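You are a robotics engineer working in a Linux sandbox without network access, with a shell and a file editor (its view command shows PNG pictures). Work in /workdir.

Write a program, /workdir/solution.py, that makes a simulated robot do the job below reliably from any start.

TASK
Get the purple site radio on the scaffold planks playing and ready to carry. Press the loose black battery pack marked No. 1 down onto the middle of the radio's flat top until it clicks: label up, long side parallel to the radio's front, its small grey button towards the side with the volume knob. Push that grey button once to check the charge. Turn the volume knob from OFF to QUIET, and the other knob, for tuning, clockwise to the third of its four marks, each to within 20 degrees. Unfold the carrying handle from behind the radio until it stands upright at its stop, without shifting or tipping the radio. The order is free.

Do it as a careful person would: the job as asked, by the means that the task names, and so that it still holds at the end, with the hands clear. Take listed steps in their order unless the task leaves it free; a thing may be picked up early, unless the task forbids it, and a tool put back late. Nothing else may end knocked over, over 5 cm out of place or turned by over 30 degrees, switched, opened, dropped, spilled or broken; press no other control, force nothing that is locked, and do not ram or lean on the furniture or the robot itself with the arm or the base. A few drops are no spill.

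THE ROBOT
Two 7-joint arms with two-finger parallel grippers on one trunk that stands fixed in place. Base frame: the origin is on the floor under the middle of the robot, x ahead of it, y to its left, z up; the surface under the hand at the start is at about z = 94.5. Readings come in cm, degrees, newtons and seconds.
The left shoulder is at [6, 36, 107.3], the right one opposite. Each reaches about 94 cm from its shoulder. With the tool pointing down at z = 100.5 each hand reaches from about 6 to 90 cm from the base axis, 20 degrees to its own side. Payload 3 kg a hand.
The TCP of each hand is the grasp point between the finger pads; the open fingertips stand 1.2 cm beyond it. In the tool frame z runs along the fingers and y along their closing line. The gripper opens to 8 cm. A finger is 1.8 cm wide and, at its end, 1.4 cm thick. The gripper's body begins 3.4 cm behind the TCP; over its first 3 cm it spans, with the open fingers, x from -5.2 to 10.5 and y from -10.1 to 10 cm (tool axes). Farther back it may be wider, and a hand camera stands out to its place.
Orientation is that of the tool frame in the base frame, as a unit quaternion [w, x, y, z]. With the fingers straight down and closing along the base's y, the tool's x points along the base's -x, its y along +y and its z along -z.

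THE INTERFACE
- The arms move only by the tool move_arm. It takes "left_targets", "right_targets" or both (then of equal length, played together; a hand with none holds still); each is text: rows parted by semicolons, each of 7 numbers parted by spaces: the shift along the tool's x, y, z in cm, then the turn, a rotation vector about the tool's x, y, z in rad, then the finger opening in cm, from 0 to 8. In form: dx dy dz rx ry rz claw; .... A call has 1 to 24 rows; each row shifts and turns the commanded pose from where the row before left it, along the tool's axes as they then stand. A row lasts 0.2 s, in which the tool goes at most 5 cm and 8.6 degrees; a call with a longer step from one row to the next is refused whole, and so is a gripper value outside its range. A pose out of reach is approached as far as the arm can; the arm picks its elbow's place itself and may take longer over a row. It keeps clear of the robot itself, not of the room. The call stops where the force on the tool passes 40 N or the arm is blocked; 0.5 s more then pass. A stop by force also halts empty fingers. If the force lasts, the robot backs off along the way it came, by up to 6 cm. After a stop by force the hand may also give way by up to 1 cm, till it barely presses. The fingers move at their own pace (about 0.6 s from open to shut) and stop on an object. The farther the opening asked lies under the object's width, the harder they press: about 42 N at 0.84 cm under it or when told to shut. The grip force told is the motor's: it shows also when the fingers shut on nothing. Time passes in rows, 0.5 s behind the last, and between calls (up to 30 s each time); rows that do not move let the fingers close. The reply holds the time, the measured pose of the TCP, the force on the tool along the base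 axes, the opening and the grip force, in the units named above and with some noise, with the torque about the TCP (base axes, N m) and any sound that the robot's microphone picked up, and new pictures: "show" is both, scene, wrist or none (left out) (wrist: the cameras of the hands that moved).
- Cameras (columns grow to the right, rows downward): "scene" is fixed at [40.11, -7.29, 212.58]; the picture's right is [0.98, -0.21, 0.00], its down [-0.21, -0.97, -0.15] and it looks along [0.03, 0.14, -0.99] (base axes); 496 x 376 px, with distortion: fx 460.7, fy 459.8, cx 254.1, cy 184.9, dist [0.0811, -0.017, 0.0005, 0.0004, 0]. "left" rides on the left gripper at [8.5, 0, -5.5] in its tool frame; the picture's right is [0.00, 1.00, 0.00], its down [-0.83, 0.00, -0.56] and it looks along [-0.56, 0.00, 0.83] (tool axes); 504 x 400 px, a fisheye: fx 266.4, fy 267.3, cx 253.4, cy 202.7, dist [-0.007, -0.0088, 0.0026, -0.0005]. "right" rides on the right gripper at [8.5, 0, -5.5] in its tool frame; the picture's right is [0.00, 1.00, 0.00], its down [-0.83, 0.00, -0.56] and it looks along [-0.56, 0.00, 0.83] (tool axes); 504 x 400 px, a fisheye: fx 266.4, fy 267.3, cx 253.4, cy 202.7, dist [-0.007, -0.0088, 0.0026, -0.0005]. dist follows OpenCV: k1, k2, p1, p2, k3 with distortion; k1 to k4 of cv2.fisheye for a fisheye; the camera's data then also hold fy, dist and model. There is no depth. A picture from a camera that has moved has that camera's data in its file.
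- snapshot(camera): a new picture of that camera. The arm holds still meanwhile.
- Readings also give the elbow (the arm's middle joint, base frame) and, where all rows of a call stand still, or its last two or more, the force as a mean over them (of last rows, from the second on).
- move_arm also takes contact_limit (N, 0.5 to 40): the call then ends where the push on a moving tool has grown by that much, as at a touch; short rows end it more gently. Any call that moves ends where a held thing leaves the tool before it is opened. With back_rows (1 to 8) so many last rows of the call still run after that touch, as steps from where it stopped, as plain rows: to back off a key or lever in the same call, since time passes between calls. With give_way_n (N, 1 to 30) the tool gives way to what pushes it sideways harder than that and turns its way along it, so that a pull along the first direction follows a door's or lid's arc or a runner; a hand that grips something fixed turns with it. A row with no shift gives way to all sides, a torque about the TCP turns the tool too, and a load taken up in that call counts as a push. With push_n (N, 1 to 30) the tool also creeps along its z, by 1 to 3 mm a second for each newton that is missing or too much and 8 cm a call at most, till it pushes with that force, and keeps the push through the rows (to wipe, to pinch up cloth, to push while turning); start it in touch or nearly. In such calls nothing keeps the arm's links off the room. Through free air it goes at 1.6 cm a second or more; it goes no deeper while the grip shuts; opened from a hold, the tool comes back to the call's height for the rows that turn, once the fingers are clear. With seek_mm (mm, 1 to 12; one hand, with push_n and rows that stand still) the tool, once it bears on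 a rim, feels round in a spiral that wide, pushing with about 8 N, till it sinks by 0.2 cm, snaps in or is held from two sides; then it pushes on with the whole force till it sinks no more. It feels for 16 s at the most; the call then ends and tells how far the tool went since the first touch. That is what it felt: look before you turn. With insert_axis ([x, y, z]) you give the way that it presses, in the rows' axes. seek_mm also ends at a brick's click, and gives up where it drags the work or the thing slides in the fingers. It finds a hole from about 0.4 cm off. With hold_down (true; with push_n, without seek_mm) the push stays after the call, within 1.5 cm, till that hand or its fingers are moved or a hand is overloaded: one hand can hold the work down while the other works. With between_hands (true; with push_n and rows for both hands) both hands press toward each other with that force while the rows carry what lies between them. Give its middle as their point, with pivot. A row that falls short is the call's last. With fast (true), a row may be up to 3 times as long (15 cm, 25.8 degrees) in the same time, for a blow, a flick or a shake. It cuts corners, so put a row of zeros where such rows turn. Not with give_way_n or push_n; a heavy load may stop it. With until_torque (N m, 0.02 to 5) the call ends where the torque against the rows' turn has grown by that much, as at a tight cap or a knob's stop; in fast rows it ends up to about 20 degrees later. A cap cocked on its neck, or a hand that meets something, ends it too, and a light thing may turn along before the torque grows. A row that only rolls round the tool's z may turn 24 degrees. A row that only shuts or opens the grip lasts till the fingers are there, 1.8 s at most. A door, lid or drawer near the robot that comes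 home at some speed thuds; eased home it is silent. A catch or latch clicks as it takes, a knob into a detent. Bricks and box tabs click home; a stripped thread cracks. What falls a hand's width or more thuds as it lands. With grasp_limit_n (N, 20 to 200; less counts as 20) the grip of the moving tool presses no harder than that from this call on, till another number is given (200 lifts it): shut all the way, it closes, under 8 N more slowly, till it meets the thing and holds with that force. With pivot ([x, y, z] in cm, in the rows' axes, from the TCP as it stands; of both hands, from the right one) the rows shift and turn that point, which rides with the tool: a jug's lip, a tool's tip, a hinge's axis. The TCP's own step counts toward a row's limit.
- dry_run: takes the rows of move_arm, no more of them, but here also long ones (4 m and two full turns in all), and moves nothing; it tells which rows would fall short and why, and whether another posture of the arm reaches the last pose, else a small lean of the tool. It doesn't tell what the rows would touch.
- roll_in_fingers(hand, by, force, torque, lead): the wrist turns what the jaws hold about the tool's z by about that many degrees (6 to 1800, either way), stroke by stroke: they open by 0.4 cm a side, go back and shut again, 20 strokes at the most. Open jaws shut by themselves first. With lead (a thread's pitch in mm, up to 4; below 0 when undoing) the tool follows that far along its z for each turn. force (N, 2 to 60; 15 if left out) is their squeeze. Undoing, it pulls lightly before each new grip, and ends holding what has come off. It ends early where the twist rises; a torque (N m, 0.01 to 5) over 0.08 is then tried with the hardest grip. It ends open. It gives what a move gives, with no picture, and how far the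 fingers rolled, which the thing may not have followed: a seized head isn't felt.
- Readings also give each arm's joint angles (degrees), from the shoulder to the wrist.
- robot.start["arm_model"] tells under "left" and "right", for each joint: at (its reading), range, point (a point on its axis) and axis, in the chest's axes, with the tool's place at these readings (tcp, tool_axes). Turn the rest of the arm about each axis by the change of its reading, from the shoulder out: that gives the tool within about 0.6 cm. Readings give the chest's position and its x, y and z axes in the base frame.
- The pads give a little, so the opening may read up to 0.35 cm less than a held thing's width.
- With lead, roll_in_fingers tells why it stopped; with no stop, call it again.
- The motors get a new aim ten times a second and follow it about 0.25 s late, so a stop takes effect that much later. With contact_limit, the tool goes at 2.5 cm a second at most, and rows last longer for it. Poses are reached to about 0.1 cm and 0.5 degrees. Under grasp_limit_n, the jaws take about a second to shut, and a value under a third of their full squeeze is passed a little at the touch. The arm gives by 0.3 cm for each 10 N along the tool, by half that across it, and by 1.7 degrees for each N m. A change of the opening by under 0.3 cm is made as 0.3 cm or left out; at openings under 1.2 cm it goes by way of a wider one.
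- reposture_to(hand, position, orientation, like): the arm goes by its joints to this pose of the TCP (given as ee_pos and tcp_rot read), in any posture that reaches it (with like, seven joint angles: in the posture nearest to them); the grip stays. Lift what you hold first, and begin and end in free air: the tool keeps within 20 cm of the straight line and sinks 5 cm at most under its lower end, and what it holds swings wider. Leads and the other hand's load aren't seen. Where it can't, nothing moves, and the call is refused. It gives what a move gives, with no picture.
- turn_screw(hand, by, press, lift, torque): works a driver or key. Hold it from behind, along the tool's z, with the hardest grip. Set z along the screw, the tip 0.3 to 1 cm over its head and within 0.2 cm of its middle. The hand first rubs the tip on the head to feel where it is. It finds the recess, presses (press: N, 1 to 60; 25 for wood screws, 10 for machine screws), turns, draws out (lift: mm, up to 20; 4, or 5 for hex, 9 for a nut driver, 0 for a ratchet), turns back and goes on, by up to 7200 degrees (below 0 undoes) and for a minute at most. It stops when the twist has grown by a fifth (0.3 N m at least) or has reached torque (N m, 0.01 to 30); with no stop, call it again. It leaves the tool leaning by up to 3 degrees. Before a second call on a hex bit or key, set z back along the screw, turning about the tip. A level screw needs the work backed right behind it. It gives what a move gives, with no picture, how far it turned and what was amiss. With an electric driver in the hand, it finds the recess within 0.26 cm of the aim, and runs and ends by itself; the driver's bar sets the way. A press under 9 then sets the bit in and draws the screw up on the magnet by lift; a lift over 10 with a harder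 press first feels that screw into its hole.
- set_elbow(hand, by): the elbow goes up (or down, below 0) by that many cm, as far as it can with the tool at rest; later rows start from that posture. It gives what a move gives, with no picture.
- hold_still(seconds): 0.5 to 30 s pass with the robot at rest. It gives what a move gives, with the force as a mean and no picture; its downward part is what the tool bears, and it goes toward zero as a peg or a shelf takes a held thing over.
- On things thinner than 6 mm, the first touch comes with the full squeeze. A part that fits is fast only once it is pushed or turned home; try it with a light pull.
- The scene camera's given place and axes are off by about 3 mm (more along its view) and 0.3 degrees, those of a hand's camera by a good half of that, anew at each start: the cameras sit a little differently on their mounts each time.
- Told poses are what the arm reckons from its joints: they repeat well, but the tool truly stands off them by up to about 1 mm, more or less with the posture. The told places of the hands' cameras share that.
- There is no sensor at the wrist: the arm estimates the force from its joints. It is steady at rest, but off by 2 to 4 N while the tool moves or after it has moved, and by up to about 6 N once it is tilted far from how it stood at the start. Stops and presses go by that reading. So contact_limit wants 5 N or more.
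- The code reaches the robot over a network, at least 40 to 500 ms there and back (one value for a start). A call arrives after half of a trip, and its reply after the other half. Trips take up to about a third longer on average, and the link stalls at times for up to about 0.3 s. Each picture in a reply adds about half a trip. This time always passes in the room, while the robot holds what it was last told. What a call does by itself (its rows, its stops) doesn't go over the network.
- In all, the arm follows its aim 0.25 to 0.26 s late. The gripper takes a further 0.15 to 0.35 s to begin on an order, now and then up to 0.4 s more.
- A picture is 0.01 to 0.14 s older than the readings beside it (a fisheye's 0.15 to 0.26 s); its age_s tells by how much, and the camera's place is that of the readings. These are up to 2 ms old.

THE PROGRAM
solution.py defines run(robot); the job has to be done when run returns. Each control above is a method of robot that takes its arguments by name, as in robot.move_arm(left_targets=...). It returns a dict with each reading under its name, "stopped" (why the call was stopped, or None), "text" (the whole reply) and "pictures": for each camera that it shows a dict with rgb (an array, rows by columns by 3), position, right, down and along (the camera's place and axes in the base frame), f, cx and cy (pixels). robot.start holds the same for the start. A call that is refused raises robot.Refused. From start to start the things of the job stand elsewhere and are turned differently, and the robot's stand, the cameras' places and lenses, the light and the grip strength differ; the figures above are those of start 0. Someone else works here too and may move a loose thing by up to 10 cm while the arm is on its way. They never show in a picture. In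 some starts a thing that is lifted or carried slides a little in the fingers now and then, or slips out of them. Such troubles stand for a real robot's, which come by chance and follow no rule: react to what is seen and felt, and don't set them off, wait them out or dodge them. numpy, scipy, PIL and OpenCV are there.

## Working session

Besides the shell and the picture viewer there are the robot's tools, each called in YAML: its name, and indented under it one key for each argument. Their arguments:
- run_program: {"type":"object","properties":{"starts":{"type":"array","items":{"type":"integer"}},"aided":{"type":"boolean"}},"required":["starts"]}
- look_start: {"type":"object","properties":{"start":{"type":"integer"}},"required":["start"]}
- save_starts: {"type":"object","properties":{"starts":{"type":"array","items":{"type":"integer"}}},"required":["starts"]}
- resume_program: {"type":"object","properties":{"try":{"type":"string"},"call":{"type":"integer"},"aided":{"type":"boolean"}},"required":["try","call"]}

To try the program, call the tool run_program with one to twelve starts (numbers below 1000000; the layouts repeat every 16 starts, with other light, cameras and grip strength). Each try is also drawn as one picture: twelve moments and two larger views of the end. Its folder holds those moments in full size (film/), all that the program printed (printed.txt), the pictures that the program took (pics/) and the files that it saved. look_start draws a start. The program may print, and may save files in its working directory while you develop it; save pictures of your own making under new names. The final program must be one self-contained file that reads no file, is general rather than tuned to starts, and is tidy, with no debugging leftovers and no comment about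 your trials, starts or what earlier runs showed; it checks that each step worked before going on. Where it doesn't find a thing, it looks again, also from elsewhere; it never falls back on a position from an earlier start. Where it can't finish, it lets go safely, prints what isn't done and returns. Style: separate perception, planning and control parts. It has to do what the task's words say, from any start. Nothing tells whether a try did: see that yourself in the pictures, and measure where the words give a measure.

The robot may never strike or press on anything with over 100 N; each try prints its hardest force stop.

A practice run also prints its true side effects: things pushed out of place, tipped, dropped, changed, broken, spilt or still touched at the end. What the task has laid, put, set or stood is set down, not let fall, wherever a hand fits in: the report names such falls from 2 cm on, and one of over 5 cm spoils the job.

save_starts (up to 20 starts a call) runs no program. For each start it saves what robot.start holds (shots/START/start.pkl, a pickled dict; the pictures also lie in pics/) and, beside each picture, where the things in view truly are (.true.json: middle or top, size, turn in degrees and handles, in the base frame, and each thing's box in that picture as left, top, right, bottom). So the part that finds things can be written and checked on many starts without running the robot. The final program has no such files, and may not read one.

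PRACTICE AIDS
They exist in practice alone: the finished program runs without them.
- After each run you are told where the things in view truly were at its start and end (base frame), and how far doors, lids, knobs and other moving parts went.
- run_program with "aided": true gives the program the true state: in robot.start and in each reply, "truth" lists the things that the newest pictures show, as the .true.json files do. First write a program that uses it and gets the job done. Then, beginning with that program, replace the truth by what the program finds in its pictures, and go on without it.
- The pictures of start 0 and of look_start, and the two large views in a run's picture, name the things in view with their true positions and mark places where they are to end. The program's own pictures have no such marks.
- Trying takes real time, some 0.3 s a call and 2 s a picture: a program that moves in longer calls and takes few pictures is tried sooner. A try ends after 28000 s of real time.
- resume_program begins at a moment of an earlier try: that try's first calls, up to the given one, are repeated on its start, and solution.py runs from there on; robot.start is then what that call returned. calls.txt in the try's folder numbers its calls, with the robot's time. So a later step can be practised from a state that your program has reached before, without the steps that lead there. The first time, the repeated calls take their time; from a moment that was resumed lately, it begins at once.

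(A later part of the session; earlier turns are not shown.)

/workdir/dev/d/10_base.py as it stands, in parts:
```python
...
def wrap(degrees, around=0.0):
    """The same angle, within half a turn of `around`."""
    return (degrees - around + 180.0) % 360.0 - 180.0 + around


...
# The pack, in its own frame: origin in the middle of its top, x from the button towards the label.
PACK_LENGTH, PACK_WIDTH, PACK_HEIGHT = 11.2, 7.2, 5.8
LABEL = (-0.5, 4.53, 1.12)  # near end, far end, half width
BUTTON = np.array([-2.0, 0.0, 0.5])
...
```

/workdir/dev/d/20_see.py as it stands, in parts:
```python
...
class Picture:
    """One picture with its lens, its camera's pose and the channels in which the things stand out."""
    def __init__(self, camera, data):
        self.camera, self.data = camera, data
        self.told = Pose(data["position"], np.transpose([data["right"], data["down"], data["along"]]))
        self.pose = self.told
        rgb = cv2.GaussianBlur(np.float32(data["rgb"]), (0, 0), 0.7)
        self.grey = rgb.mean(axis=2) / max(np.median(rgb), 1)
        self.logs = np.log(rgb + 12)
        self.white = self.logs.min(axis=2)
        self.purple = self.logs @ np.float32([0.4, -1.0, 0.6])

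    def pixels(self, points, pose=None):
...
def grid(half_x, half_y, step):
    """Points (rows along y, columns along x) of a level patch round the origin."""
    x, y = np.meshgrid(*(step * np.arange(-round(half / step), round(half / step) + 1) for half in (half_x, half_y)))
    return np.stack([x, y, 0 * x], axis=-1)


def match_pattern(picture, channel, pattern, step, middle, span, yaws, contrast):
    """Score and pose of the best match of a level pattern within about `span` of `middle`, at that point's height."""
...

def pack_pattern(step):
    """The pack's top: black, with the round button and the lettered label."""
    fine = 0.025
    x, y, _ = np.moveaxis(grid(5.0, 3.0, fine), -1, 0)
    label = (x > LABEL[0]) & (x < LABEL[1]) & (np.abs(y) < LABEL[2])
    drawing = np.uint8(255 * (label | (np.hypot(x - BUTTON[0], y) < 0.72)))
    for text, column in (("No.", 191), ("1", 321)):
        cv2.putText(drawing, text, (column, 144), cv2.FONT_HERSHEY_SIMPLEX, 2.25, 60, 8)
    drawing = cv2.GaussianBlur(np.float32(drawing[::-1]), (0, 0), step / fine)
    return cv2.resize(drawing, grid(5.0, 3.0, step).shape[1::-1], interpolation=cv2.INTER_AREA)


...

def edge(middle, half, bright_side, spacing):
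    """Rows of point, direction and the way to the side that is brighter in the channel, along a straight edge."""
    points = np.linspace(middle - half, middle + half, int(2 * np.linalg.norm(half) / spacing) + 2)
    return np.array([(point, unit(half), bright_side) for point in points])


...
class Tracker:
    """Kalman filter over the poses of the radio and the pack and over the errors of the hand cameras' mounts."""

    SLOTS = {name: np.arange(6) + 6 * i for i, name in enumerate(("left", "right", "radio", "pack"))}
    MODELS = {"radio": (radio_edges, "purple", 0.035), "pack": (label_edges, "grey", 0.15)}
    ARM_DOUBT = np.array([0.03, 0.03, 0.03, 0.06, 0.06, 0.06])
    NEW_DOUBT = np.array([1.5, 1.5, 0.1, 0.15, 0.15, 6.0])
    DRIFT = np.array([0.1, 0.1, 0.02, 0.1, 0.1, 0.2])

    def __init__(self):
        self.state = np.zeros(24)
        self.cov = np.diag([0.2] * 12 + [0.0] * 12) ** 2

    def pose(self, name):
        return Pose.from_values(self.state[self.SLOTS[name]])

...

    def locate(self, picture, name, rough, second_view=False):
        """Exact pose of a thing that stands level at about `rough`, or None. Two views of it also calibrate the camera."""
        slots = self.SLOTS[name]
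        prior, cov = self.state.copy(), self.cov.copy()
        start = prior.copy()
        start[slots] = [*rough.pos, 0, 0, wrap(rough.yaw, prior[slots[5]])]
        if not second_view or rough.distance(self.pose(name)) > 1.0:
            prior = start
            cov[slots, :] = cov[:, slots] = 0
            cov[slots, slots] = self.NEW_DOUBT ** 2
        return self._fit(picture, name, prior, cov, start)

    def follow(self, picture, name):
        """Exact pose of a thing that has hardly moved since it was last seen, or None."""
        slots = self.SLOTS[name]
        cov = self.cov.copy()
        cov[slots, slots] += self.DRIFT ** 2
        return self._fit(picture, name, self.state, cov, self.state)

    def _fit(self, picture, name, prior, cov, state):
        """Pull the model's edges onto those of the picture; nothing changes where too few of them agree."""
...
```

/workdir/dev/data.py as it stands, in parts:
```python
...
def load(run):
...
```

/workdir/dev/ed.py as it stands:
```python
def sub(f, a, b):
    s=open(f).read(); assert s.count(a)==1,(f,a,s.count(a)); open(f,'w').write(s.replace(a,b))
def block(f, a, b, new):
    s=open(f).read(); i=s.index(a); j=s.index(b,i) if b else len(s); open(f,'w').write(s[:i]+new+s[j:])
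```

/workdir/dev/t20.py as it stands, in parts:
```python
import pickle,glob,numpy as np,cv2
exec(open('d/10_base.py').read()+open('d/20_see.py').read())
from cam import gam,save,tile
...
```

View /tmp/a.png

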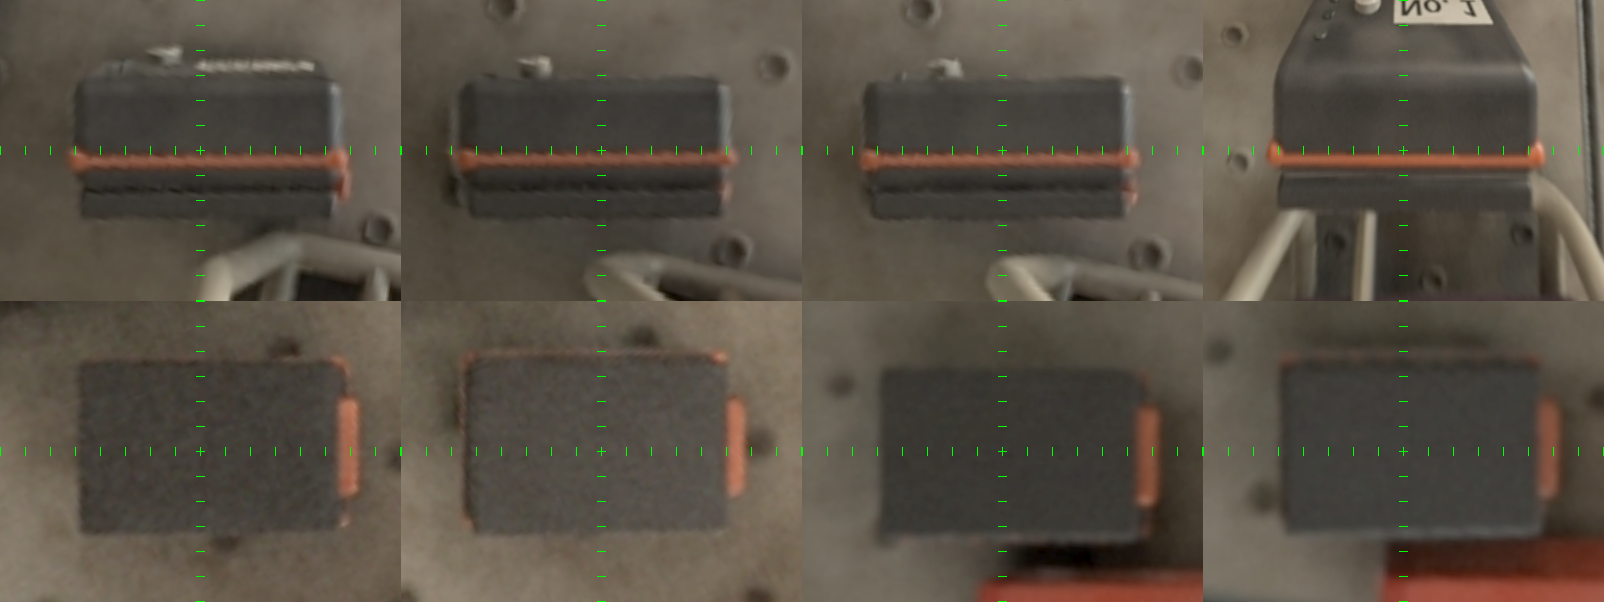

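```bash
cd /workdir/dev/d; cp -r ../d ../d_v1; python - <<'E'
exec(open('../ed.py').read())
sub('10_base.py','''PACK_LENGTH, PACK_WIDTH, PACK_HEIGHT = 11.2, 7.2, 5.8
''','''PACK_HEIGHT = 5.8
FACES = {"label": (7.2, PACK_HEIGHT), "side": (PACK_HEIGHT, 7.2), "base": (7.2, 6.3)}  # width, height when it is on top
''')
sub('20_see.py','''        self.purple = self.logs @ np.float32([0.4, -1.0, 0.6])
''','''        self.light = (self.white + self.logs[..., 0]) / 2
        self.warm = self.logs @ np.float32([2.0, 0.0, -1.0])
        self.purple = self.logs @ np.float32([0.4, -1.0, 0.6])
''')
block('20_see.py','def pack_pattern','def edge(','''def pack_pattern(face, step):
    """A black face of the pack: with button and label, or with its orange stripe or latch and the planks round it."""
    fine, half = 0.025, (5.0, 3.0) if face == "label" else (7.0, 5.0)
    x, y, _ = np.moveaxis(grid(*half, fine), -1, 0)
    if face == "label":
        label = (x > LABEL[0]) & (x < LABEL[1]) & (np.abs(y) < LABEL[2])
        drawing = np.uint8(255 * (label | (np.hypot(x - BUTTON[0], y) < 0.72)))
        for text, column in (("No.", 191), ("1", 321)):
            cv2.putText(drawing, text, (column, 144), cv2.FONT_HERSHEY_SIMPLEX, 2.25, 60, 8)
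    else:
        orange = (np.abs(x) < 5.5) & (np.abs(y) < 0.25) if face == "side" else (np.abs(x - 5.7) < 0.4) & (np.abs(y) < 2)
        drawing = np.select([orange, (np.abs(x) < 5.25) & (np.abs(y) < FACES[face][0] / 2 - 0.1)], [255, 0], 75)
    drawing = cv2.GaussianBlur(np.float32(drawing[::-1]), (0, 0), step / fine)
    return cv2.resize(drawing, grid(*half, step).shape[1::-1], interpolation=cv2.INTER_AREA)


def spot_pack(picture, face, near, span):
    """Score and rough pose of a face of the pack that lies on top, as high as `near`."""
    channel, contrast = (picture.light, 0.15) if face == "label" else (picture.warm, 0.1)
    score, pose = match_pattern(picture, channel, pack_pattern(face, 0.25), 0.25, near, span, range(-180, 180, 10), contrast)
    if pose is None:
        return score, pose
    return match_pattern(picture, channel, pack_pattern(face, 0.1), 0.1, pose.pos, 1.0, pose.yaw + np.arange(-8, 9, 2), contrast)


''')
sub('20_see.py','''    NEW_DOUBT = np.array([1.5, 1.5, 0.1, 0.15, 0.15, 6.0])
''','''    LEVEL_DOUBT = np.array([1.5, 1.5, 0.1, 0.15, 0.15, 6.0])
    LEANING_DOUBT = np.array([1.5, 1.5, 1.5, 12.0, 12.0, 6.0])
''')
block('20_see.py','    def locate','    def follow','''    def locate(self, picture, name, rough, second_view=False):
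        """Exact pose of a thing at about `rough`, or None. Two views of it also calibrate the camera."""
        slots = self.SLOTS[name]
        start = self.state.copy()
        start[slots] = [*rough.pos, 0, 0, wrap(rough.yaw, start[slots[5]])]
        pose = self._fit(picture, name, self.state, self.cov, start) if second_view else None
        for doubt in (self.LEVEL_DOUBT, self.LEANING_DOUBT) if name == "pack" else (self.LEVEL_DOUBT,):
            cov = self.cov.copy()
            cov[slots, :] = cov[:, slots] = 0
            cov[slots, slots] = doubt ** 2
            pose = pose or self._fit(picture, name, start, cov, start)
        return pose

''')
E
cd ..; cat > t21.py <<'E'
import pickle,glob,sys,numpy as np
exec(open('d/10_base.py').read()+open('d/20_see.py').read())
np.set_printoptions(precision=2,suppress=True)
def T(d,n): return next((t for t in d['truth'] or [] if t['name']==n and t['centre'][1]<30),None)
for run,idx in (('026_start212',range(-6,0)),('024_start104',(-7,-3)),('026_start215',range(-6,0)),('026_start220',range(-6,0)),('025_start205',(3,4,5,8)),('026_start208',(9,10,11))):
    fs=sorted(glob.glob(f'../runs/{run}/*.pkl')); ds=[pickle.load(open(f,'rb')) for f in fs]
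    for i in idx:
        d=ds[i]; cam=fs[i][:-4].split('_')[-1]; t=T(d,'battery pack') or T(ds[i+1],'battery pack') or T(ds[i-4],'battery pack'); p=Picture(cam,d['pic']); out=[]
        for face,(w,h) in FACES.items():
            s,q=spot_pack(p,face,np.array([*(t['centre'][:2] if cam!='scene' else (50,-12)),94.5+h]),22 if cam=='scene' else 12)
            out.append(f"{face} {s:.2f} {(q.pos[:2]-t['centre'][:2]).round(1)} {wrap(q.yaw-t['yaw']):.0f}")
        print(run[4:],cam,t['tilt'],' | '.join(out))
E
python t21.py
```

```text
start212 scene 90 label 0.41 [ 17.7 -21.3] 97 | side 0.48 [0.4 0.9] -1 | base 0.57 [16.6 25.5] 99
start212 right 90 label 0.68 [0.5 7.2] 133 | side 0.76 [0.5 0.3] -1 | base 0.50 [-17.5  -5.4] -95
start212 right 90 label 0.59 [1.9 7.2] 97 | side 0.79 [0.2 0.3] 179 | base 0.58 [8.2 7.3] -175
start212 right 90 label 0.59 [-14.6  -5.6] -79 | side 0.81 [0.2 0.4] 179 | base 0.51 [0.2 0.6] -1
start212 right 90 label 0.49 [1.8 5. ] 45 | side 0.81 [-0.5  0.4] 179 | base 0.53 [ 7.5 14.3] -57
start212 right 90 label 0.51 [1.5 5. ] 55 | side 0.82 [-0.3  0.4] 179 | base 0.50 [ 7.1 14.7] -59
start104 right 90 label 0.41 [-9.8  1.7] -47 | side 0.66 [-0.   0.4] -179 | base 0.50 [ 0.4 -2.9] -1
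start104 scene 90 label 0.66 [-1.1 27.5] -55 | side 0.52 [-0.6  0.9] -1 | base 0.63 [14.7 18.7] -143
start215 scene 176 label 0.42 [ 30.8 -17.4] 64 | side 0.36 [0.1 0.9] -180 | base 0.80 [0.  0.4] 2
start215 right 176 label 0.46 [-10.6   6.6] 158 | side 0.25 [-14.1   5.3] -22 | base 0.55 [-15.6   5. ] -22
start215 right 176 label 0.43 [-12.2   7. ] 150 | side 0.39 [-0.2 -0.5] -180 | base 0.89 [-0.1 -0.3] 0
start215 right 176 label 0.45 [-12.4   6.1] 146 | side 0.39 [-0.2 -0.2] 0 | base 0.88 [-0.1 -0.2] 0
start215 right 176 label 0.41 [-6.3  8.1] 142 | side 0.38 [-0.5  0.3] -180 | base 0.85 [-0.3  0.2] 0
start215 right 176 label 0.39 [-6.2  8.2] 134 | side 0.39 [-0.5  0.3] 176 | base 0.88 [-0.2  0.2] -2
start220 scene 176 label 0.57 [-27.2  -2.8] 5 | side 0.33 [ 4.8 23.3] 97 | base 0.66 [-0.6 -0.9] 95
start220 right 176 label 0.34 [5.4 5.1] -173 | side 0.41 [-0.9  2.6] 93 | base 0.66 [0.1 2.2] 85
start220 right 176 label 0.44 [  5.5 -10.4] 1 | side 0.31 [-0.1 -0.2] 1 | base 0.72 [ 0.  -0.1] 1
start220 right 176 label 0.41 [ 5.8 -6.4] 7 | side 0.31 [ 0.1 -0. ] 179 | base 0.72 [ 0.1 -0. ] 1
start220 right 176 label 0.50 [  5.1 -12.4] 5 | side 0.37 [-0.7  0.1] -1 | base 0.81 [-0.3 -0.1] -1
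start220 right 176 label 0.49 [  5.2 -12.3] 3 | side 0.35 [-0.2  0.1] -1 | base 0.79 [-0.  -0.1] -1
start205 scene 0 label 0.87 [ 0.  -0.1] 0 | side 0.42 [-18.9 -24.1] -86 | base 0.54 [  2.7 -13.6] -4
start205 right 0 label 0.88 [0. 0.] 0 | side 0.35 [7.5 6.8] -180 | base 0.55 [4.5 8.1] 174
start205 right 0 label 0.86 [0. 0.] 0 | side 0.38 [5.9 4.6] -178 | base 0.52 [ 3.3 15.5] -68
start205 right 0 label 0.75 [  7.9 -12.4] -93 | side 0.39 [-2.8  0.1] 5 | base 0.46 [ 6.  13.2] -89
start208 right 0 label 0.85 [ 0.2 -0. ] 1 | side 0.37 [-0.8  0.1] -177 | base 0.49 [-6.9 14.8] -43
start208 scene 0 label 0.87 [12.8 -1.8] 36 | side 0.43 [4.3 9.9] 178 | base 0.31 [-19.6  25.1] 88
start208 left 0 label 0.53 [-8.1 10.7] -105 | side 0.36 [9.8 5.6] 33 | base 0.55 [-1.7  8.6] 177
```

```bash
cd /workdir; ls dev dev/d dev/d_v1 runs; wc -l dev/d/*.py; cat dev/mk.sh; cat dev/ed.py
```

```text
dev:
cam.py
ctl0.py
d
d_v1
data.py
e1.py
e2.py
e3.py
e4.py
e5.py
e6.py
e7.py
e8.py
e9.py
ed.py
kin.py
l.sh
last.py
lg.sh
lg2.sh
mk.sh
mont.py
show.py
t1.py
t10.py
t11.py
t12.py
t13.py
t14.py
t15.py
t16.py
t17.py
t18.py
t19.py
t2.py
t20.py
t21.py
t3.py
t4.py
t5.py
t6.py
t7.py
t8.py
t9.py
x_drop.py

dev/d:
10_base.py
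20_see.py
25_read.py
28_plan.py
30_arm.py
40_job.py
90_dev.py
old

dev/d_v1:
10_base.py
20_see.py
25_read.py
28_plan.py
30_arm.py
40_job.py
90_dev.py
old

runs:
002_start0
003_start5
004_start5
005_start5
006_start5
007_start5
008_start5
009_start5
010_start5
011_start5
012_start14
013_start5
014_start5
015_start5
016_start5
017_start5
018_start5
019_start5
020_start13
020_start8
021_start13
021_start8
022_start100
022_start102
022_start103
022_start105
022_start106
022_start107
022_start108
022_start110
022_start96
022_start97
022_start98
022_start99
023_start106
024_start104
024_start106
025_start200
025_start201
025_start202
025_start203
025_start204
025_start205
025_start206
025_start207
026_start208
026_start209
026_start210
026_start211
026_start212
026_start213
026_start214
026_start215
026_start216
026_start217
026_start220
026_start221
  104 dev/d/10_base.py
  252 dev/d/20_see.py
   44 dev/d/25_read.py
   95 dev/d/28_plan.py
  129 dev/d/30_arm.py
  347 dev/d/40_job.py
   45 dev/d/90_dev.py
 1016 total
cd /workdir/dev/d; if [ "$1" = final ]; then cat [1-4]*.py > ../../solution.py; else cat [1-4]*.py 90_dev.py $1 > ../../solution.py; fi; python -m py_compile ../../solution.py
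def sub(f, a, b):
    s=open(f).read(); assert s.count(a)==1,(f,a,s.count(a)); open(f,'w').write(s.replace(a,b))
def block(f, a, b, new):
    s=open(f).read(); i=s.index(a); j=s.index(b,i) if b else len(s); open(f,'w').write(s[:i]+new+s[j:])
```

```bash
cd /workdir/dev/d; cat 10_base.py 20_see.py
```

```text
"""Gets the site radio playing and ready to carry.

Lengths are in cm, angles in degrees, forces in N. The file has four parts: the measures of the things,
perception (pictures to poses and readings), planning (poses to places for the hands) and control.
"""
import itertools

import cv2
import numpy as np
from scipy.ndimage import gaussian_filter1d
from scipy.spatial.transform import Rotation


# ======================================================================================================
# Geometry and the measures of the things
# ======================================================================================================

X, Y, UP = np.eye(3)


def turn(axis, degrees):
    """Rotation matrix about the axis 'x', 'y' or 'z'."""
    return Rotation.from_euler(axis, degrees, degrees=True).as_matrix()


def wrap(degrees, around=0.0):
    """The same angle, within half a turn of `around`."""
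    return (degrees - around + 180.0) % 360.0 - 180.0 + around


def unit(vectors):
    return vectors / np.linalg.norm(vectors, axis=-1, keepdims=True)


def bearing(vector):
    return np.degrees(np.arctan2(vector[1], vector[0]))


class Pose:
    """A position and an orientation; `a @ b` chains poses, `a @ points` places points."""

    def __init__(self, pos=(0, 0, 0), rot=None):
        self.pos = np.array(pos, float)
        self.rot = np.eye(3) if rot is None else np.array(rot, float)

    @classmethod
    def from_values(cls, values):
        """From a position and turns about x, y and z."""
        return cls(values[:3], Rotation.from_euler("xyz", values[3:], degrees=True).as_matrix())

    def __matmul__(self, other):
        if isinstance(other, Pose):
            return Pose(self @ other.pos, self.rot @ other.rot)
        return np.asarray(other, float) @ self.rot.T + self.pos

    def inverse(self):
        return Pose(-self.rot.T @ self.pos, self.rot.T)

    def shifted(self, by):
        return Pose(self.pos + by, self.rot)

    def raised(self, by):
        return self.shifted(by * UP)

    def at_height(self, z):
        return self.raised(z - self.pos[2])

    def backed(self, by):
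        return self.shifted(-by * self.rot[:, 2])

    def distance(self, other):
        return np.linalg.norm(self.pos - other.pos)

    @property
    def yaw(self):
        return bearing(self.rot[:, 0])


PLANKS_Z = 94.5

# The pack, in its own frame: origin in the middle of its top, x from the button towards the label.
PACK_HEIGHT = 5.8
FACES = {"label": (7.2, PACK_HEIGHT), "side": (PACK_HEIGHT, 7.2), "base": (7.2, 6.3)}  # width, height when it is on top
LABEL = (-0.5, 4.53, 1.12)  # near end, far end, half width
BUTTON = np.array([-2.0, 0.0, 0.5])
LAMPS = np.array([-4.2, 0.0, 0.0])

# The radio, in its own frame: origin in the middle of its top, x to its back, y to the volume knob's side.
RADIO_TOP_Z = PLANKS_Z + 26.2
CASE_HALF = np.array([8.48, 10.88, 0.0])
CASE_ROUNDING = 1.4
FRAME = (-12.4, 23.5, 13.6)  # front, back (with the folded handle), half width
SEAT = Pose([-2.42, 0, PACK_HEIGHT], turn("z", -90))
FACE_X = -8.5
BEZEL = (5.36, -6.7, -2.74)  # half width, lower and upper edge
GRILLE_Z = -15.45
KNOB_Z = -12.7
POINTER_X = FACE_X - 2.45
KNOBS = {"volume": (5.0, -90, 0), "tuning": (-5.0, -105, 35)}  # y, first mark, mark asked for (clockwise from upright)
HINGE = np.array([6.2, 0, -2.0])
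TUBE_RADIUS = 0.72
HANDLE_TUBES = (((3.0, 8.6), (8.6, 8.6), TUBE_RADIUS),  # from and to (distance from the hinge, y), radius
                ((9.8, 8.2), (14.5, 5.55), TUBE_RADIUS),
                ((15.55, 4.0), (15.55, 0.0), 1.37))


# ======================================================================================================
# Perception
# ======================================================================================================

class Picture:
    """One picture with its lens, its camera's pose and the channels in which the things stand out."""

    def __init__(self, camera, data):
        self.camera, self.data = camera, data
        self.told = Pose(data["position"], np.transpose([data["right"], data["down"], data["along"]]))
        self.pose = self.told
        rgb = cv2.GaussianBlur(np.float32(data["rgb"]), (0, 0), 0.7)
        self.grey = rgb.mean(axis=2) / max(np.median(rgb), 1)
        self.logs = np.log(rgb + 12)
        self.white = self.logs.min(axis=2)
        self.light = (self.white + self.logs[..., 0]) / 2
        self.warm = self.logs @ np.float32([2.0, 0.0, -1.0])
        self.purple = self.logs @ np.float32([0.4, -1.0, 0.6])

    def pixels(self, points, pose=None):
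        """Where points of the base frame lie in the picture."""
        x, y, z = np.moveaxis((pose or self.pose).inverse() @ points, -1, 0)
        data, k = self.data, self.data["dist"]
        if data.get("model") == "fisheye":
            radius = np.hypot(x, y) + 1e-9
            angle = np.minimum(np.arctan2(radius, z), 1.5)
            gain = angle * np.polyval([*k[3::-1], 1], angle ** 2) / radius
            u, v = x * gain, y * gain
        else:
            x, y = x / np.maximum(z, 1), y / np.maximum(z, 1)
            r2 = np.minimum(x * x + y * y, 2)
            gain = np.polyval([k[4], k[1], k[0], 1], r2)
            u = x * gain + 2 * k[2] * x * y + k[3] * (r2 + 2 * x * x)
            v = y * gain + 2 * k[3] * x * y + k[2] * (r2 + 2 * y * y)
        return np.stack([u * data["f"] + data["cx"], v * data["fy"] + data["cy"]], axis=-1)

    def shows(self, pixels, lowest=0.85):
        """Which pixels lie in the picture; for a hand's camera, in its round field and above the hand itself."""
        u, v = np.moveaxis(pixels, -1, 0)
        rows, columns = self.grey.shape
        inside = (u > 3) & (v > 3) & (u < columns - 4) & (v < rows - 4)
        if self.camera != "scene":
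            inside &= (np.hypot(u - self.data["cx"], v - self.data["cy"]) < 1.02 * self.data["f"]) & (v < lowest * rows)
        return inside

    def at(self, channel, points):
        return sample(channel, self.pixels(points))


def sample(channel, pixels):
    flat = np.float32(pixels).reshape(-1, pixels.shape[-2], 2)
    values = cv2.remap(channel, flat, None, cv2.INTER_LINEAR, borderMode=cv2.BORDER_REPLICATE)
    return values.reshape(pixels.shape[:-1] + channel.shape[2:])


def grid(half_x, half_y, step):
    """Points (rows along y, columns along x) of a level patch round the origin."""
    x, y = np.meshgrid(*(step * np.arange(-round(half / step), round(half / step) + 1) for half in (half_x, half_y)))
    return np.stack([x, y, 0 * x], axis=-1)


def match_pattern(picture, channel, pattern, step, middle, span, yaws, contrast):
    """Score and pose of the best match of a level pattern within about `span` of `middle`, at that point's height."""
    rows, columns = pattern.shape
    half = span + step * max(rows, columns) / 2
    pixels = picture.pixels(grid(half, half, step) + middle)
    shown = picture.shows(pixels, lowest=0.67)
    best = (0.0, None)
    if not shown.any():
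        return best
    plan = sample(channel, pixels)
    plan = (plan - np.median(plan[shown])) * shown
    centre = (len(plan) - 1) / 2
    pattern = np.float32((pattern - pattern.mean()) / pattern.std() / pattern.size)
    flat = np.full_like(pattern, 1 / pattern.size)
    for yaw in yaws:
        spin = cv2.getRotationMatrix2D((centre, centre), yaw, 1)
        turned, covered = (cv2.warpAffine(layer, spin, plan.shape) for layer in (plan, np.float32(shown)))
        agreement, mean, square, share = (cv2.matchTemplate(layer, mask, cv2.TM_CCORR) for layer, mask in
                                          ((turned, pattern), (turned, flat), (turned ** 2, flat), (covered, flat)))
        scores = agreement / np.sqrt(np.maximum(square - mean ** 2, 0) + contrast ** 2) * (share > 0.75)
        _, score, _, (column, row) = cv2.minMaxLoc(scores)
        if score > best[0]:
            offset = step * np.array([column + (columns - 1) / 2 - centre, row + (rows - 1) / 2 - centre, 0])
            best = (score, Pose(middle + turn("z", yaw) @ offset, turn("z", yaw)))
    return best


def spot_radio(picture, near, span):
    """Rough pose of the radio by the purple rectangle of its top, or None."""
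    step = 0.4
    top = (np.abs(grid(*CASE_HALF[:2] + 2, step)) < CASE_HALF)[..., :2].all(axis=-1)
    channel = np.minimum(picture.purple, np.percentile(picture.purple, 97))
    score, pose = match_pattern(picture, channel, top * 1.0, step, np.array([*near[:2], RADIO_TOP_Z]), span,
                                range(-45, 46, 3), contrast=0.03)
    return pose if score > 0.45 else None


def pack_pattern(face, step):
    """A black face of the pack: with button and label, or with its orange stripe or latch and the planks round it."""
    fine, half = 0.025, (5.0, 3.0) if face == "label" else (7.0, 5.0)
    x, y, _ = np.moveaxis(grid(*half, fine), -1, 0)
    if face == "label":
        label = (x > LABEL[0]) & (x < LABEL[1]) & (np.abs(y) < LABEL[2])
        drawing = np.uint8(255 * (label | (np.hypot(x - BUTTON[0], y) < 0.72)))
        for text, column in (("No.", 191), ("1", 321)):
            cv2.putText(drawing, text, (column, 144), cv2.FONT_HERSHEY_SIMPLEX, 2.25, 60, 8)
    else:
        orange = (np.abs(x) < 5.5) & (np.abs(y) < 0.25) if face == "side" else (np.abs(x - 5.7) < 0.4) & (np.abs(y) < 2)
        drawing = np.select([orange, (np.abs(x) < 5.25) & (np.abs(y) < FACES[face][0] / 2 - 0.1)], [255, 0], 75)
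    drawing = cv2.GaussianBlur(np.float32(drawing[::-1]), (0, 0), step / fine)
    return cv2.resize(drawing, grid(*half, step).shape[1::-1], interpolation=cv2.INTER_AREA)


def spot_pack(picture, face, near, span):
    """Score and rough pose of a face of the pack that lies on top, as high as `near`."""
    channel, contrast = (picture.light, 0.15) if face == "label" else (picture.warm, 0.1)
    score, pose = match_pattern(picture, channel, pack_pattern(face, 0.25), 0.25, near, span, range(-180, 180, 10), contrast)
    if pose is None:
        return score, pose
    return match_pattern(picture, channel, pack_pattern(face, 0.1), 0.1, pose.pos, 1.0, pose.yaw + np.arange(-8, 9, 2), contrast)


def edge(middle, half, bright_side, spacing):
    """Rows of point, direction and the way to the side that is brighter in the channel, along a straight edge."""
    points = np.linspace(middle - half, middle + half, int(2 * np.linalg.norm(half) / spacing) + 2)
    return np.array([(point, unit(half), bright_side) for point in points])


def rectangle(middle, half_a, half_b, bright_inside, spacing):
    sides = ((half_a, half_b), (-half_a, half_b), (half_b, half_a), (-half_b, half_a))
    return [edge(middle + out, 0.85 * along, unit(-out if bright_inside else out), spacing) for out, along in sides]


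def label_edges(_eye):
    near, far, half = LABEL
    return rectangle(X * (near + far) / 2, X * (far - near) / 2, Y * half, True, 0.25)


def radio_edges(eye):
    """The outline of the radio's rounded case as seen from `eye`, and the borders of the purple on its front."""
    core = CASE_HALF - CASE_ROUNDING
    lines = [(side, UP, (side + UP) * core, along * core) for axis, along in ((X, Y), (Y, X)) for side in (axis, -axis)]
    lines += [(a, b, (a + b) * core - 8 * UP, 6.5 * UP) for a in (X, -X) for b in (Y, -Y)]
    edges = []
    for face, other_face, middle, half in lines:
        before, before_other = (eye - middle) @ face, (eye - middle) @ other_face
        if before * before_other < 0:
            outward = unit(abs(before_other) * face + abs(before) * other_face)
            edges.append(edge(middle + CASE_ROUNDING * outward, half, -outward, 0.7))
    if unit(eye - [FACE_X, 0, -8]) @ X < -0.5:
        half, low, high = BEZEL
        edges += rectangle(np.array([FACE_X, 0, (low + high) / 2]), Y * half, UP * (high - low) / 2, False, 0.5)
        edges.append(edge(np.array([FACE_X, 0, GRILLE_Z]), 3 * Y, UP, 0.5))
    return edges


def find_steps(channel, pixels, normals, reach):
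    """Offset (pixels along the normals) and height of the channel's strongest rise near each pixel."""
    offsets = np.arange(-reach - 3, reach + 3.25, 0.5)
    tangents = normals[:, ::-1] * [1, -1]
    lines = pixels[:, None] + offsets[:, None] * normals[:, None]
    profiles = np.mean([sample(channel, lines + side * tangents[:, None]) for side in (-3, -1.5, 0, 1.5, 3)], axis=0)
    rises = gaussian_filter1d(profiles, 2.0, axis=1, order=1)[:, 5:-5] * 8
    peak = rises[:, 1:-1].argmax(axis=1) + 1
    before, top, after = (rises[np.arange(len(peak)), peak + i] for i in (-1, 0, 1))
    fraction = np.clip((after - before) / np.maximum(4 * top - 2 * before - 2 * after, 1e-9), -1, 1)
    return offsets[5 + peak] + 0.5 * fraction, top * (top >= np.maximum(before, after))


class Tracker:
    """Kalman filter over the poses of the radio and the pack and over the errors of the hand cameras' mounts."""

    SLOTS = {name: np.arange(6) + 6 * i for i, name in enumerate(("left", "right", "radio", "pack"))}
    MODELS = {"radio": (radio_edges, "purple", 0.035), "pack": (label_edges, "grey", 0.15)}
    ARM_DOUBT = np.array([0.03, 0.03, 0.03, 0.06, 0.06, 0.06])
    LEVEL_DOUBT = np.array([1.5, 1.5, 0.1, 0.15, 0.15, 6.0])
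    LEANING_DOUBT = np.array([1.5, 1.5, 1.5, 12.0, 12.0, 6.0])
    DRIFT = np.array([0.1, 0.1, 0.02, 0.1, 0.1, 0.2])

    def __init__(self):
        self.state = np.zeros(24)
        self.cov = np.diag([0.2] * 12 + [0.0] * 12) ** 2

    def pose(self, name):
        return Pose.from_values(self.state[self.SLOTS[name]])

    def correct(self, picture):
        if picture.camera in self.SLOTS:
            picture.pose = picture.told @ self.pose(picture.camera)

    def locate(self, picture, name, rough, second_view=False):
        """Exact pose of a thing at about `rough`, or None. Two views of it also calibrate the camera."""
        slots = self.SLOTS[name]
        start = self.state.copy()
        start[slots] = [*rough.pos, 0, 0, wrap(rough.yaw, start[slots[5]])]
        pose = self._fit(picture, name, self.state, self.cov, start) if second_view else None
        for doubt in (self.LEVEL_DOUBT, self.LEANING_DOUBT) if name == "pack" else (self.LEVEL_DOUBT,):
            cov = self.cov.copy()
            cov[slots, :] = cov[:, slots] = 0
            cov[slots, slots] = doubt ** 2
            pose = pose or self._fit(picture, name, start, cov, start)
        return pose

    def follow(self, picture, name):
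        """Exact pose of a thing that has hardly moved since it was last seen, or None."""
        slots = self.SLOTS[name]
        cov = self.cov.copy()
        cov[slots, slots] += self.DRIFT ** 2
        return self._fit(picture, name, self.state, cov, self.state)

    def _fit(self, picture, name, prior, cov, state):
        """Pull the model's edges onto those of the picture; nothing changes where too few of them agree."""
        edges_from, channel, least_rise = self.MODELS[name]
        slots = np.r_[self.SLOTS[picture.camera], self.SLOTS[name]]

        def pixels(points, values):
            return picture.pixels(Pose.from_values(values[6:]) @ points, picture.told @ Pose.from_values(values[:6]))

        for reach in (0.8, 0.4, 0.15) if name == "radio" else (0.4, 0.2, 0.15):
            values = state[slots]
            eye = Pose.from_values(values[6:]).inverse() @ (picture.told @ values[:3])
            edges = np.concatenate(edges_from(eye))
            points, along, bright_side = edges[picture.shows(pixels(edges[:, 0], values))].transpose(1, 0, 2)
            if len(points) < 20:
                return None
            here = pixels(points, values)
            normals = unit(pixels(points + 0.01 * along, values) - here)[:, ::-1] * [1, -1]
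            scales = np.sum((pixels(points + 0.01 * bright_side, values) - here) * normals, axis=1) / 0.01
            normals *= np.sign(scales)[:, None]
            offsets, rises = find_steps(getattr(picture, channel), here, normals,
                                        max(2, round(reach * np.median(np.abs(scales)))))
            found = rises > least_rise
            slopes = np.zeros((len(points), len(state)))
            for slot, nudge in zip(slots, np.eye(12) * 0.01):
                slopes[:, slot] = np.sum((pixels(points, values + nudge) - here) * normals, axis=1) / 0.01
            shared = slopes[:, slots[:6]] * self.ARM_DOUBT
            spread = slopes @ cov @ slopes.T + shared @ shared.T
            surprise, misses = offsets + slopes @ (state - prior), offsets / 4
            for _ in range(5):
                noise = np.where(found, 1 + misses ** 2, 1e3) ** 2
                weights = np.linalg.solve(spread + np.diag(noise), surprise)
                misses = noise * weights * found
            state = prior + cov @ slopes.T @ weights
        if np.mean(found & (np.abs(misses) < 1.2)) < 0.45:
            return None
        self.state = state
        self.cov = cov - cov @ slopes.T @ np.linalg.solve(spread + np.diag(noise), slopes @ cov)
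        self.correct(picture)
        return self.pose(name)
```

```bash
cd /workdir/dev/d; cat 25_read.py 28_plan.py 30_arm.py
```

```text
def lamps_lit(picture, pack):
    """Whether the pack's gauge glows green."""
    red, green, blue = picture.at(picture.logs, pack @ (grid(0.6, 2.2, 0.1) + LAMPS)).reshape(-1, 3).T
    return np.percentile(green - np.maximum(red, blue), 75) > 0.2


def display_lit(picture, radio):
    """Whether the radio's display shows bright figures."""
    half, low, high = BEZEL
    patch = grid((high - low) / 2 - 0.6, half - 0.6, 0.1) @ turn("y", 90) + [FACE_X, 0, (low + high) / 2]
    return np.percentile(picture.at(picture.grey, radio @ patch), 90) > 1.8


def pointer_angle(picture, radio, knob_y):
    """Angle of a knob's white pointer, clockwise from upright, or None if it does not show."""
    patch = grid(0.45, 0.5, 0.05) + 0.75 * X
    angles, scores = np.arange(-180, 180, 2), []
    for angle in angles:
        points = patch @ (turn("x", angle) @ turn("y", -90)).T + [POINTER_X, knob_y, KNOB_Z]
        white = picture.at(picture.white, radio @ points)
        scores.append((white[6:-6] - np.maximum(white[:-12], white[12:])).mean(axis=1).max())
    if max(scores) < 0.45:
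        return None
    best = angles[np.argmax(scores)]
    return best + np.average(wrap(angles - best), weights=np.maximum(scores - 0.8 * max(scores), 0))


def handle_angle(picture, radio):
    """Angle of the handle above its folded place by the outline of its tubes, or None if it does not show."""
    eye = radio.inverse() @ picture.pose.pos
    angles, rocking = np.arange(-5, 101), np.linspace(-0.9, 0.3, 7)
    outward = np.array([turn("y", -angle) @ X for angle in angles])[:, None]
    scores = np.zeros((len(rocking), len(angles)))
    for (near, far, radius), side in itertools.product(HANDLE_TUBES, (1, -1)):
        distance, y = np.linspace(near, far, 12).T[..., None]
        axis = HINGE + distance * outward + side * y * Y
        across = unit(np.cross(axis[:, -1:] - axis[:, :1], eye - axis))
        for (row, shift), rim in itertools.product(enumerate(rocking), (across, -across)):
            inner, outer = (picture.pixels(radio @ (axis + shift * X + rim * (radius + gap))) for gap in (-0.15, 0.15))
            steps = np.abs(sample(picture.logs, inner) - sample(picture.logs, outer)).max(axis=-1)
            scores[row] += np.mean(np.minimum(steps, 0.25) * picture.shows(outer), axis=1) / 12
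    return angles[scores.max(axis=0).argmax()] if scores.max() > 0.16 else None


# ======================================================================================================
# Planning
# ======================================================================================================

def pointing_down(heading, lean=0.0):
    """Fingers down; at heading 0 the camera is on the robot's side and a lean points the fingers ahead."""
    return turn("z", heading) @ turn("y", -lean) @ np.diag([-1.0, 1.0, -1.0])


def heading_of(pose):
    return bearing(pose.rot[:, 1]) - 90


CLEAR_Z = RADIO_TOP_Z + 13.5  # a hand passes over the radio with the pack on it
ABOVE_HANDLE_Z = RADIO_TOP_Z + 21
FINGERTIP = 1.4  # beyond the TCP
GRASP_DEPTH = 1.7  # of the TCP under the pack's top
CARRY_LEAN = 10
WORK_AREA = np.array([55.0, 0.0, PLANKS_Z + PACK_HEIGHT])
SEARCH_SPOTS = ((48, -22), (40, 0), (48, 22), (62, -28), (62, 28))
HAND_OUTLINE = np.array([(x, y, -3.4) for x in (-3.5, 3.5) for y in np.linspace(-10.1, 10.1, 9)]
                        + [(x, y, z) for x in (-5.5, 11) for y in (-4, 4) for z in (-3.4, -9)]
                        + [(x, y, -20) for x in (-5, 5) for y in (-5, 5)])


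def lies_on_top(pack):
    return pack.pos[2] > RADIO_TOP_Z


def is_on_seat(radio, pack):
    seat = radio @ SEAT
    return pack.distance(seat) < 0.5 and abs(wrap(pack.yaw - seat.yaw)) < 5


def gaps_to_frame(radio, points):
    """How far points lie outside the radio's front, back, right and left."""
    x, y, _ = np.moveaxis(radio.inverse() @ points, -1, 0)
    front, back, half = FRAME
    return np.stack([front - x, x - back, -half - y, y - half], axis=-1)


def pack_grasp(pack, heading, lean=0.0):
    return Pose(pack.pos - GRASP_DEPTH * UP, pointing_down(heading, lean))


def plan_pick(radio, pack):
    """A grasp of the pack on the planks that keeps the hand off the radio, or None."""
    facing = wrap(2 * pack.yaw) / 2
    for heading in (facing, facing - np.copysign(180, facing)) if abs(facing) > 60 else (facing,):
        grasp = pack_grasp(pack, heading, CARRY_LEAN)
        if gaps_to_frame(radio, grasp @ HAND_OUTLINE).max(axis=1).min() > 1.2:
            return grasp
    return None


def plan_drag(radio, pack):
    """Where the fingertips bear on a pack too near the radio, their opening, and a stroke too short to tip it."""
    gaps = gaps_to_frame(radio, pack.pos)
    away = radio.rot @ (-X, X, -Y, Y)[gaps.argmax()] * [1, 1, 0]
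    needed = next((d for d in np.arange(0.5, 3, 0.5) if plan_pick(radio, pack.shifted(d * away))), 3.2)
    spot = pack.pos + away * max(4.0 - gaps.max(), -1.0) + 1.6 * UP
    opening = 4 / max(abs(away @ pack.rot[:, 0]), 4 / 7)
    return Pose(spot, pointing_down(bearing(-away), 25)), opening, (needed + 0.8) * away


def plan_put(radio, arm):
    """Where an arm sets the pack down on the near half of the radio's top."""
    for x, y, heading in ((-1.7, 5, 0), (-1.7, 6.5, 0), (-2.7, 6.5, 15), (-3.7, 6.6, 15), (-5.2, 6.7, 15)):
        put = radio @ Pose([x, y * arm.side, PACK_HEIGHT - GRASP_DEPTH], pointing_down(-heading * arm.side, CARRY_LEAN))
        if arm.reaches(put.raised(3.5)):
            break
    return put


def top_view(radio, heading):
    return radio @ Pose([1.3 if heading == 0 else 0, 0, CLEAR_Z - RADIO_TOP_Z], pointing_down(heading))


def front_view(radio):
    return radio @ Pose([FACE_X - 7, 0, KNOB_Z], turn("y", -90) @ pointing_down(180))


def knob_pose(radio, y, distance, angle):
    """The TCP `distance` before the radio's front, rolled to close on a knob at `angle`; the wrist a little higher."""
    return radio @ Pose([FACE_X - distance, y, KNOB_Z], turn("y", 10) @ turn("x", angle) @ turn("y", -90) @ pointing_down(180))


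def handle_pose(radio, angle, gap=0.0, aside=0.0):
    """Open fingers from the left, the lower one as a peg `gap` behind the handle's side arm at `angle`."""
    rot, swing = turn("x", -70) @ pointing_down(180), turn("y", -angle)
    arm = HINGE + swing @ [11.3, 7.0 + aside, -TUBE_RADIUS - gap]
    peg = arm + 0.9 * np.clip(angle / 15, 0, 1) * X
    return radio @ Pose(peg + 4 * rot[:, 1] * np.sign(rot[2, 1]), rot)


# ======================================================================================================
# Control
# ======================================================================================================

class Trouble(Exception):
    """A step did not go as planned."""


class Arm:
    """Moves one hand through poses of the base frame."""

    MAX_ROWS = 24
    PARK_JOINTS = [40, -57, -16, 107, -17, 127, 20]  # shoulder turned aside, which leaves the other arm most room

    def __init__(self, robot, hand, readings):
        self.robot, self.hand, self.readings = robot, hand, readings
        self.side = 1 if hand == "left" else -1
        start = robot.start
        self.shoulder = start["chest position"] + np.array(start["arm_model"][hand]["point"][0]) @ start["chest axes"]
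        self.home = Pose([24, 42 * self.side, 140], pointing_down(0))
        self.claw = 8.0
        self.heard = ""

    @property
    def pose(self):
        w, x, y, z = self.readings[f"{self.hand}_tcp_rot"]
        return Pose(self.readings[f"{self.hand}_ee_pos"], Rotation.from_quat([x, y, z, w]).as_matrix())

    @property
    def force(self):
        return np.array(self.readings[f"{self.hand}_force"])

    @property
    def width(self):
        return self.readings[f"{self.hand}_grip_width"]

    @property
    def joints(self):
        return self.readings[f"{self.hand}_joint angles"]

    @property
    def elbow_inside(self):
        """Whether the upper arm has swung over, which brings the forearm across the work."""
        return abs(self.joints[2]) > 90

    def reaches(self, pose):
        """Whether the wrist, 20.7 behind the TCP and 8.8 beside the tool's axis, is within the arm's stretch."""
        along, way = pose.rot[:, 2], self.shoulder - pose.backed(20.7).pos
        return np.hypot(way @ along, np.linalg.norm(np.cross(way, along)) - 8.8) < 70.5

    def leaned_to_reach(self, pose):
        axis = unit(np.cross(pose.pos - self.shoulder, UP))
        for lean in np.radians(np.arange(0, 35, 3)):
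            leaned = Pose(pose.pos, Rotation.from_rotvec(axis * lean).as_matrix() @ pose.rot)
            if self.reaches(leaned):
                break
        return leaned

    def _play(self, rows, **options):
        """Run rows; gives why they were stopped, or None."""
        for rows_of_call in np.array_split(rows, -(-len(rows) // self.MAX_ROWS)):
            targets = "; ".join(" ".join(f"{value:.4f}" for value in (*row, self.claw)) for row in rows_of_call)
            reply = self.robot.move_arm(**{f"{self.hand}_targets": targets}, **options)
            self.readings.update(reply)
            self.heard += "".join(line for line in reply["text"].splitlines() if line.startswith("heard"))
            if reply["stopped"]:
                return reply["stopped"]
        return None

    def move(self, *way, pace=4.5, turn_pace=8.0, **options):
        """Straight through the poses, by at most `pace` cm and `turn_pace` degrees a row; gives why it was stopped."""
        rows, here = [], self.pose
        for goal in way:
            spin, shift = Rotation.from_matrix(here.rot.T @ goal.rot).as_rotvec(), goal.pos - here.pos
            count = 1 + int(max(np.linalg.norm(shift) / pace, np.degrees(np.linalg.norm(spin)) / turn_pace))
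            for i in range(count):
                rot = here.rot @ Rotation.from_rotvec(spin * i / count).as_matrix()
                rows.append([*(rot.T @ shift / count), *(spin / count)])
            here = goal
        return self._play(rows, **options)

    def go(self, *way, within=1.0, **options):
        """A move through free air that has to arrive."""
        for _ in range(3):
            stopped = self.move(*way, **options)
            if stopped or not within < self.pose.distance(way[-1]) < 4:
                break
            way = way[-1:]
        if stopped or self.pose.distance(way[-1]) > 1.0:
            raise Trouble(f"the {self.hand} hand did not get where it was sent ({stopped or 'out of reach'})")

    def travel(self, goal, height=CLEAR_Z, **options):
        """Up to `height`, across while the wrist turns the way that its range allows, then down to the goal."""
        here = self.pose
        start = wrap(heading_of(here), bearing(here.pos - self.shoulder) + self.side * self.joints[6])
        end = wrap(heading_of(goal), -65 * self.side)
        way = [pose.at_height(max(height, pose.pos[2])) for pose in (here, goal)]
        if abs(end - start) > 120:
            way.insert(1, Pose((way[0].pos + way[1].pos) / 2, pointing_down((start + end) / 2)))
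        self.go(*way, goal, **options)

    def stay(self, rows=1, **options):
        return self._play(np.zeros((rows, 6)), **options)

    def grip(self, claw, **options):
        self.claw = claw
        self.stay(**options)

    def touch_down(self, depth, limit=6):
        """Sink slowly by at most `depth`; gives whether the hand met something."""
        return self.move(self.pose.raised(-depth), pace=0.12, contact_limit=limit) is not None

    def ease(self):
        """Rise until the hand hardly presses."""
        for _ in range(5):
            self.stay(3)
            if self.force[2] < 5:
                return
            self.move(self.pose.raised((self.force[2] - 3) / 22), pace=0.3)

    def park(self, height=CLEAR_Z):
        """Out of the way of the other arm and of the scene camera."""
        if self.pose.distance(self.home) > 1:
            self.travel(self.home, height)
        if abs(self.joints[0] - self.PARK_JOINTS[0]) > 10:
            self.readings.update(self.robot.reposture_to(hand=self.hand, position=self.home.pos.tolist(),
                                                         orientation=[0, 0, 1, 0], like=self.PARK_JOINTS))
```

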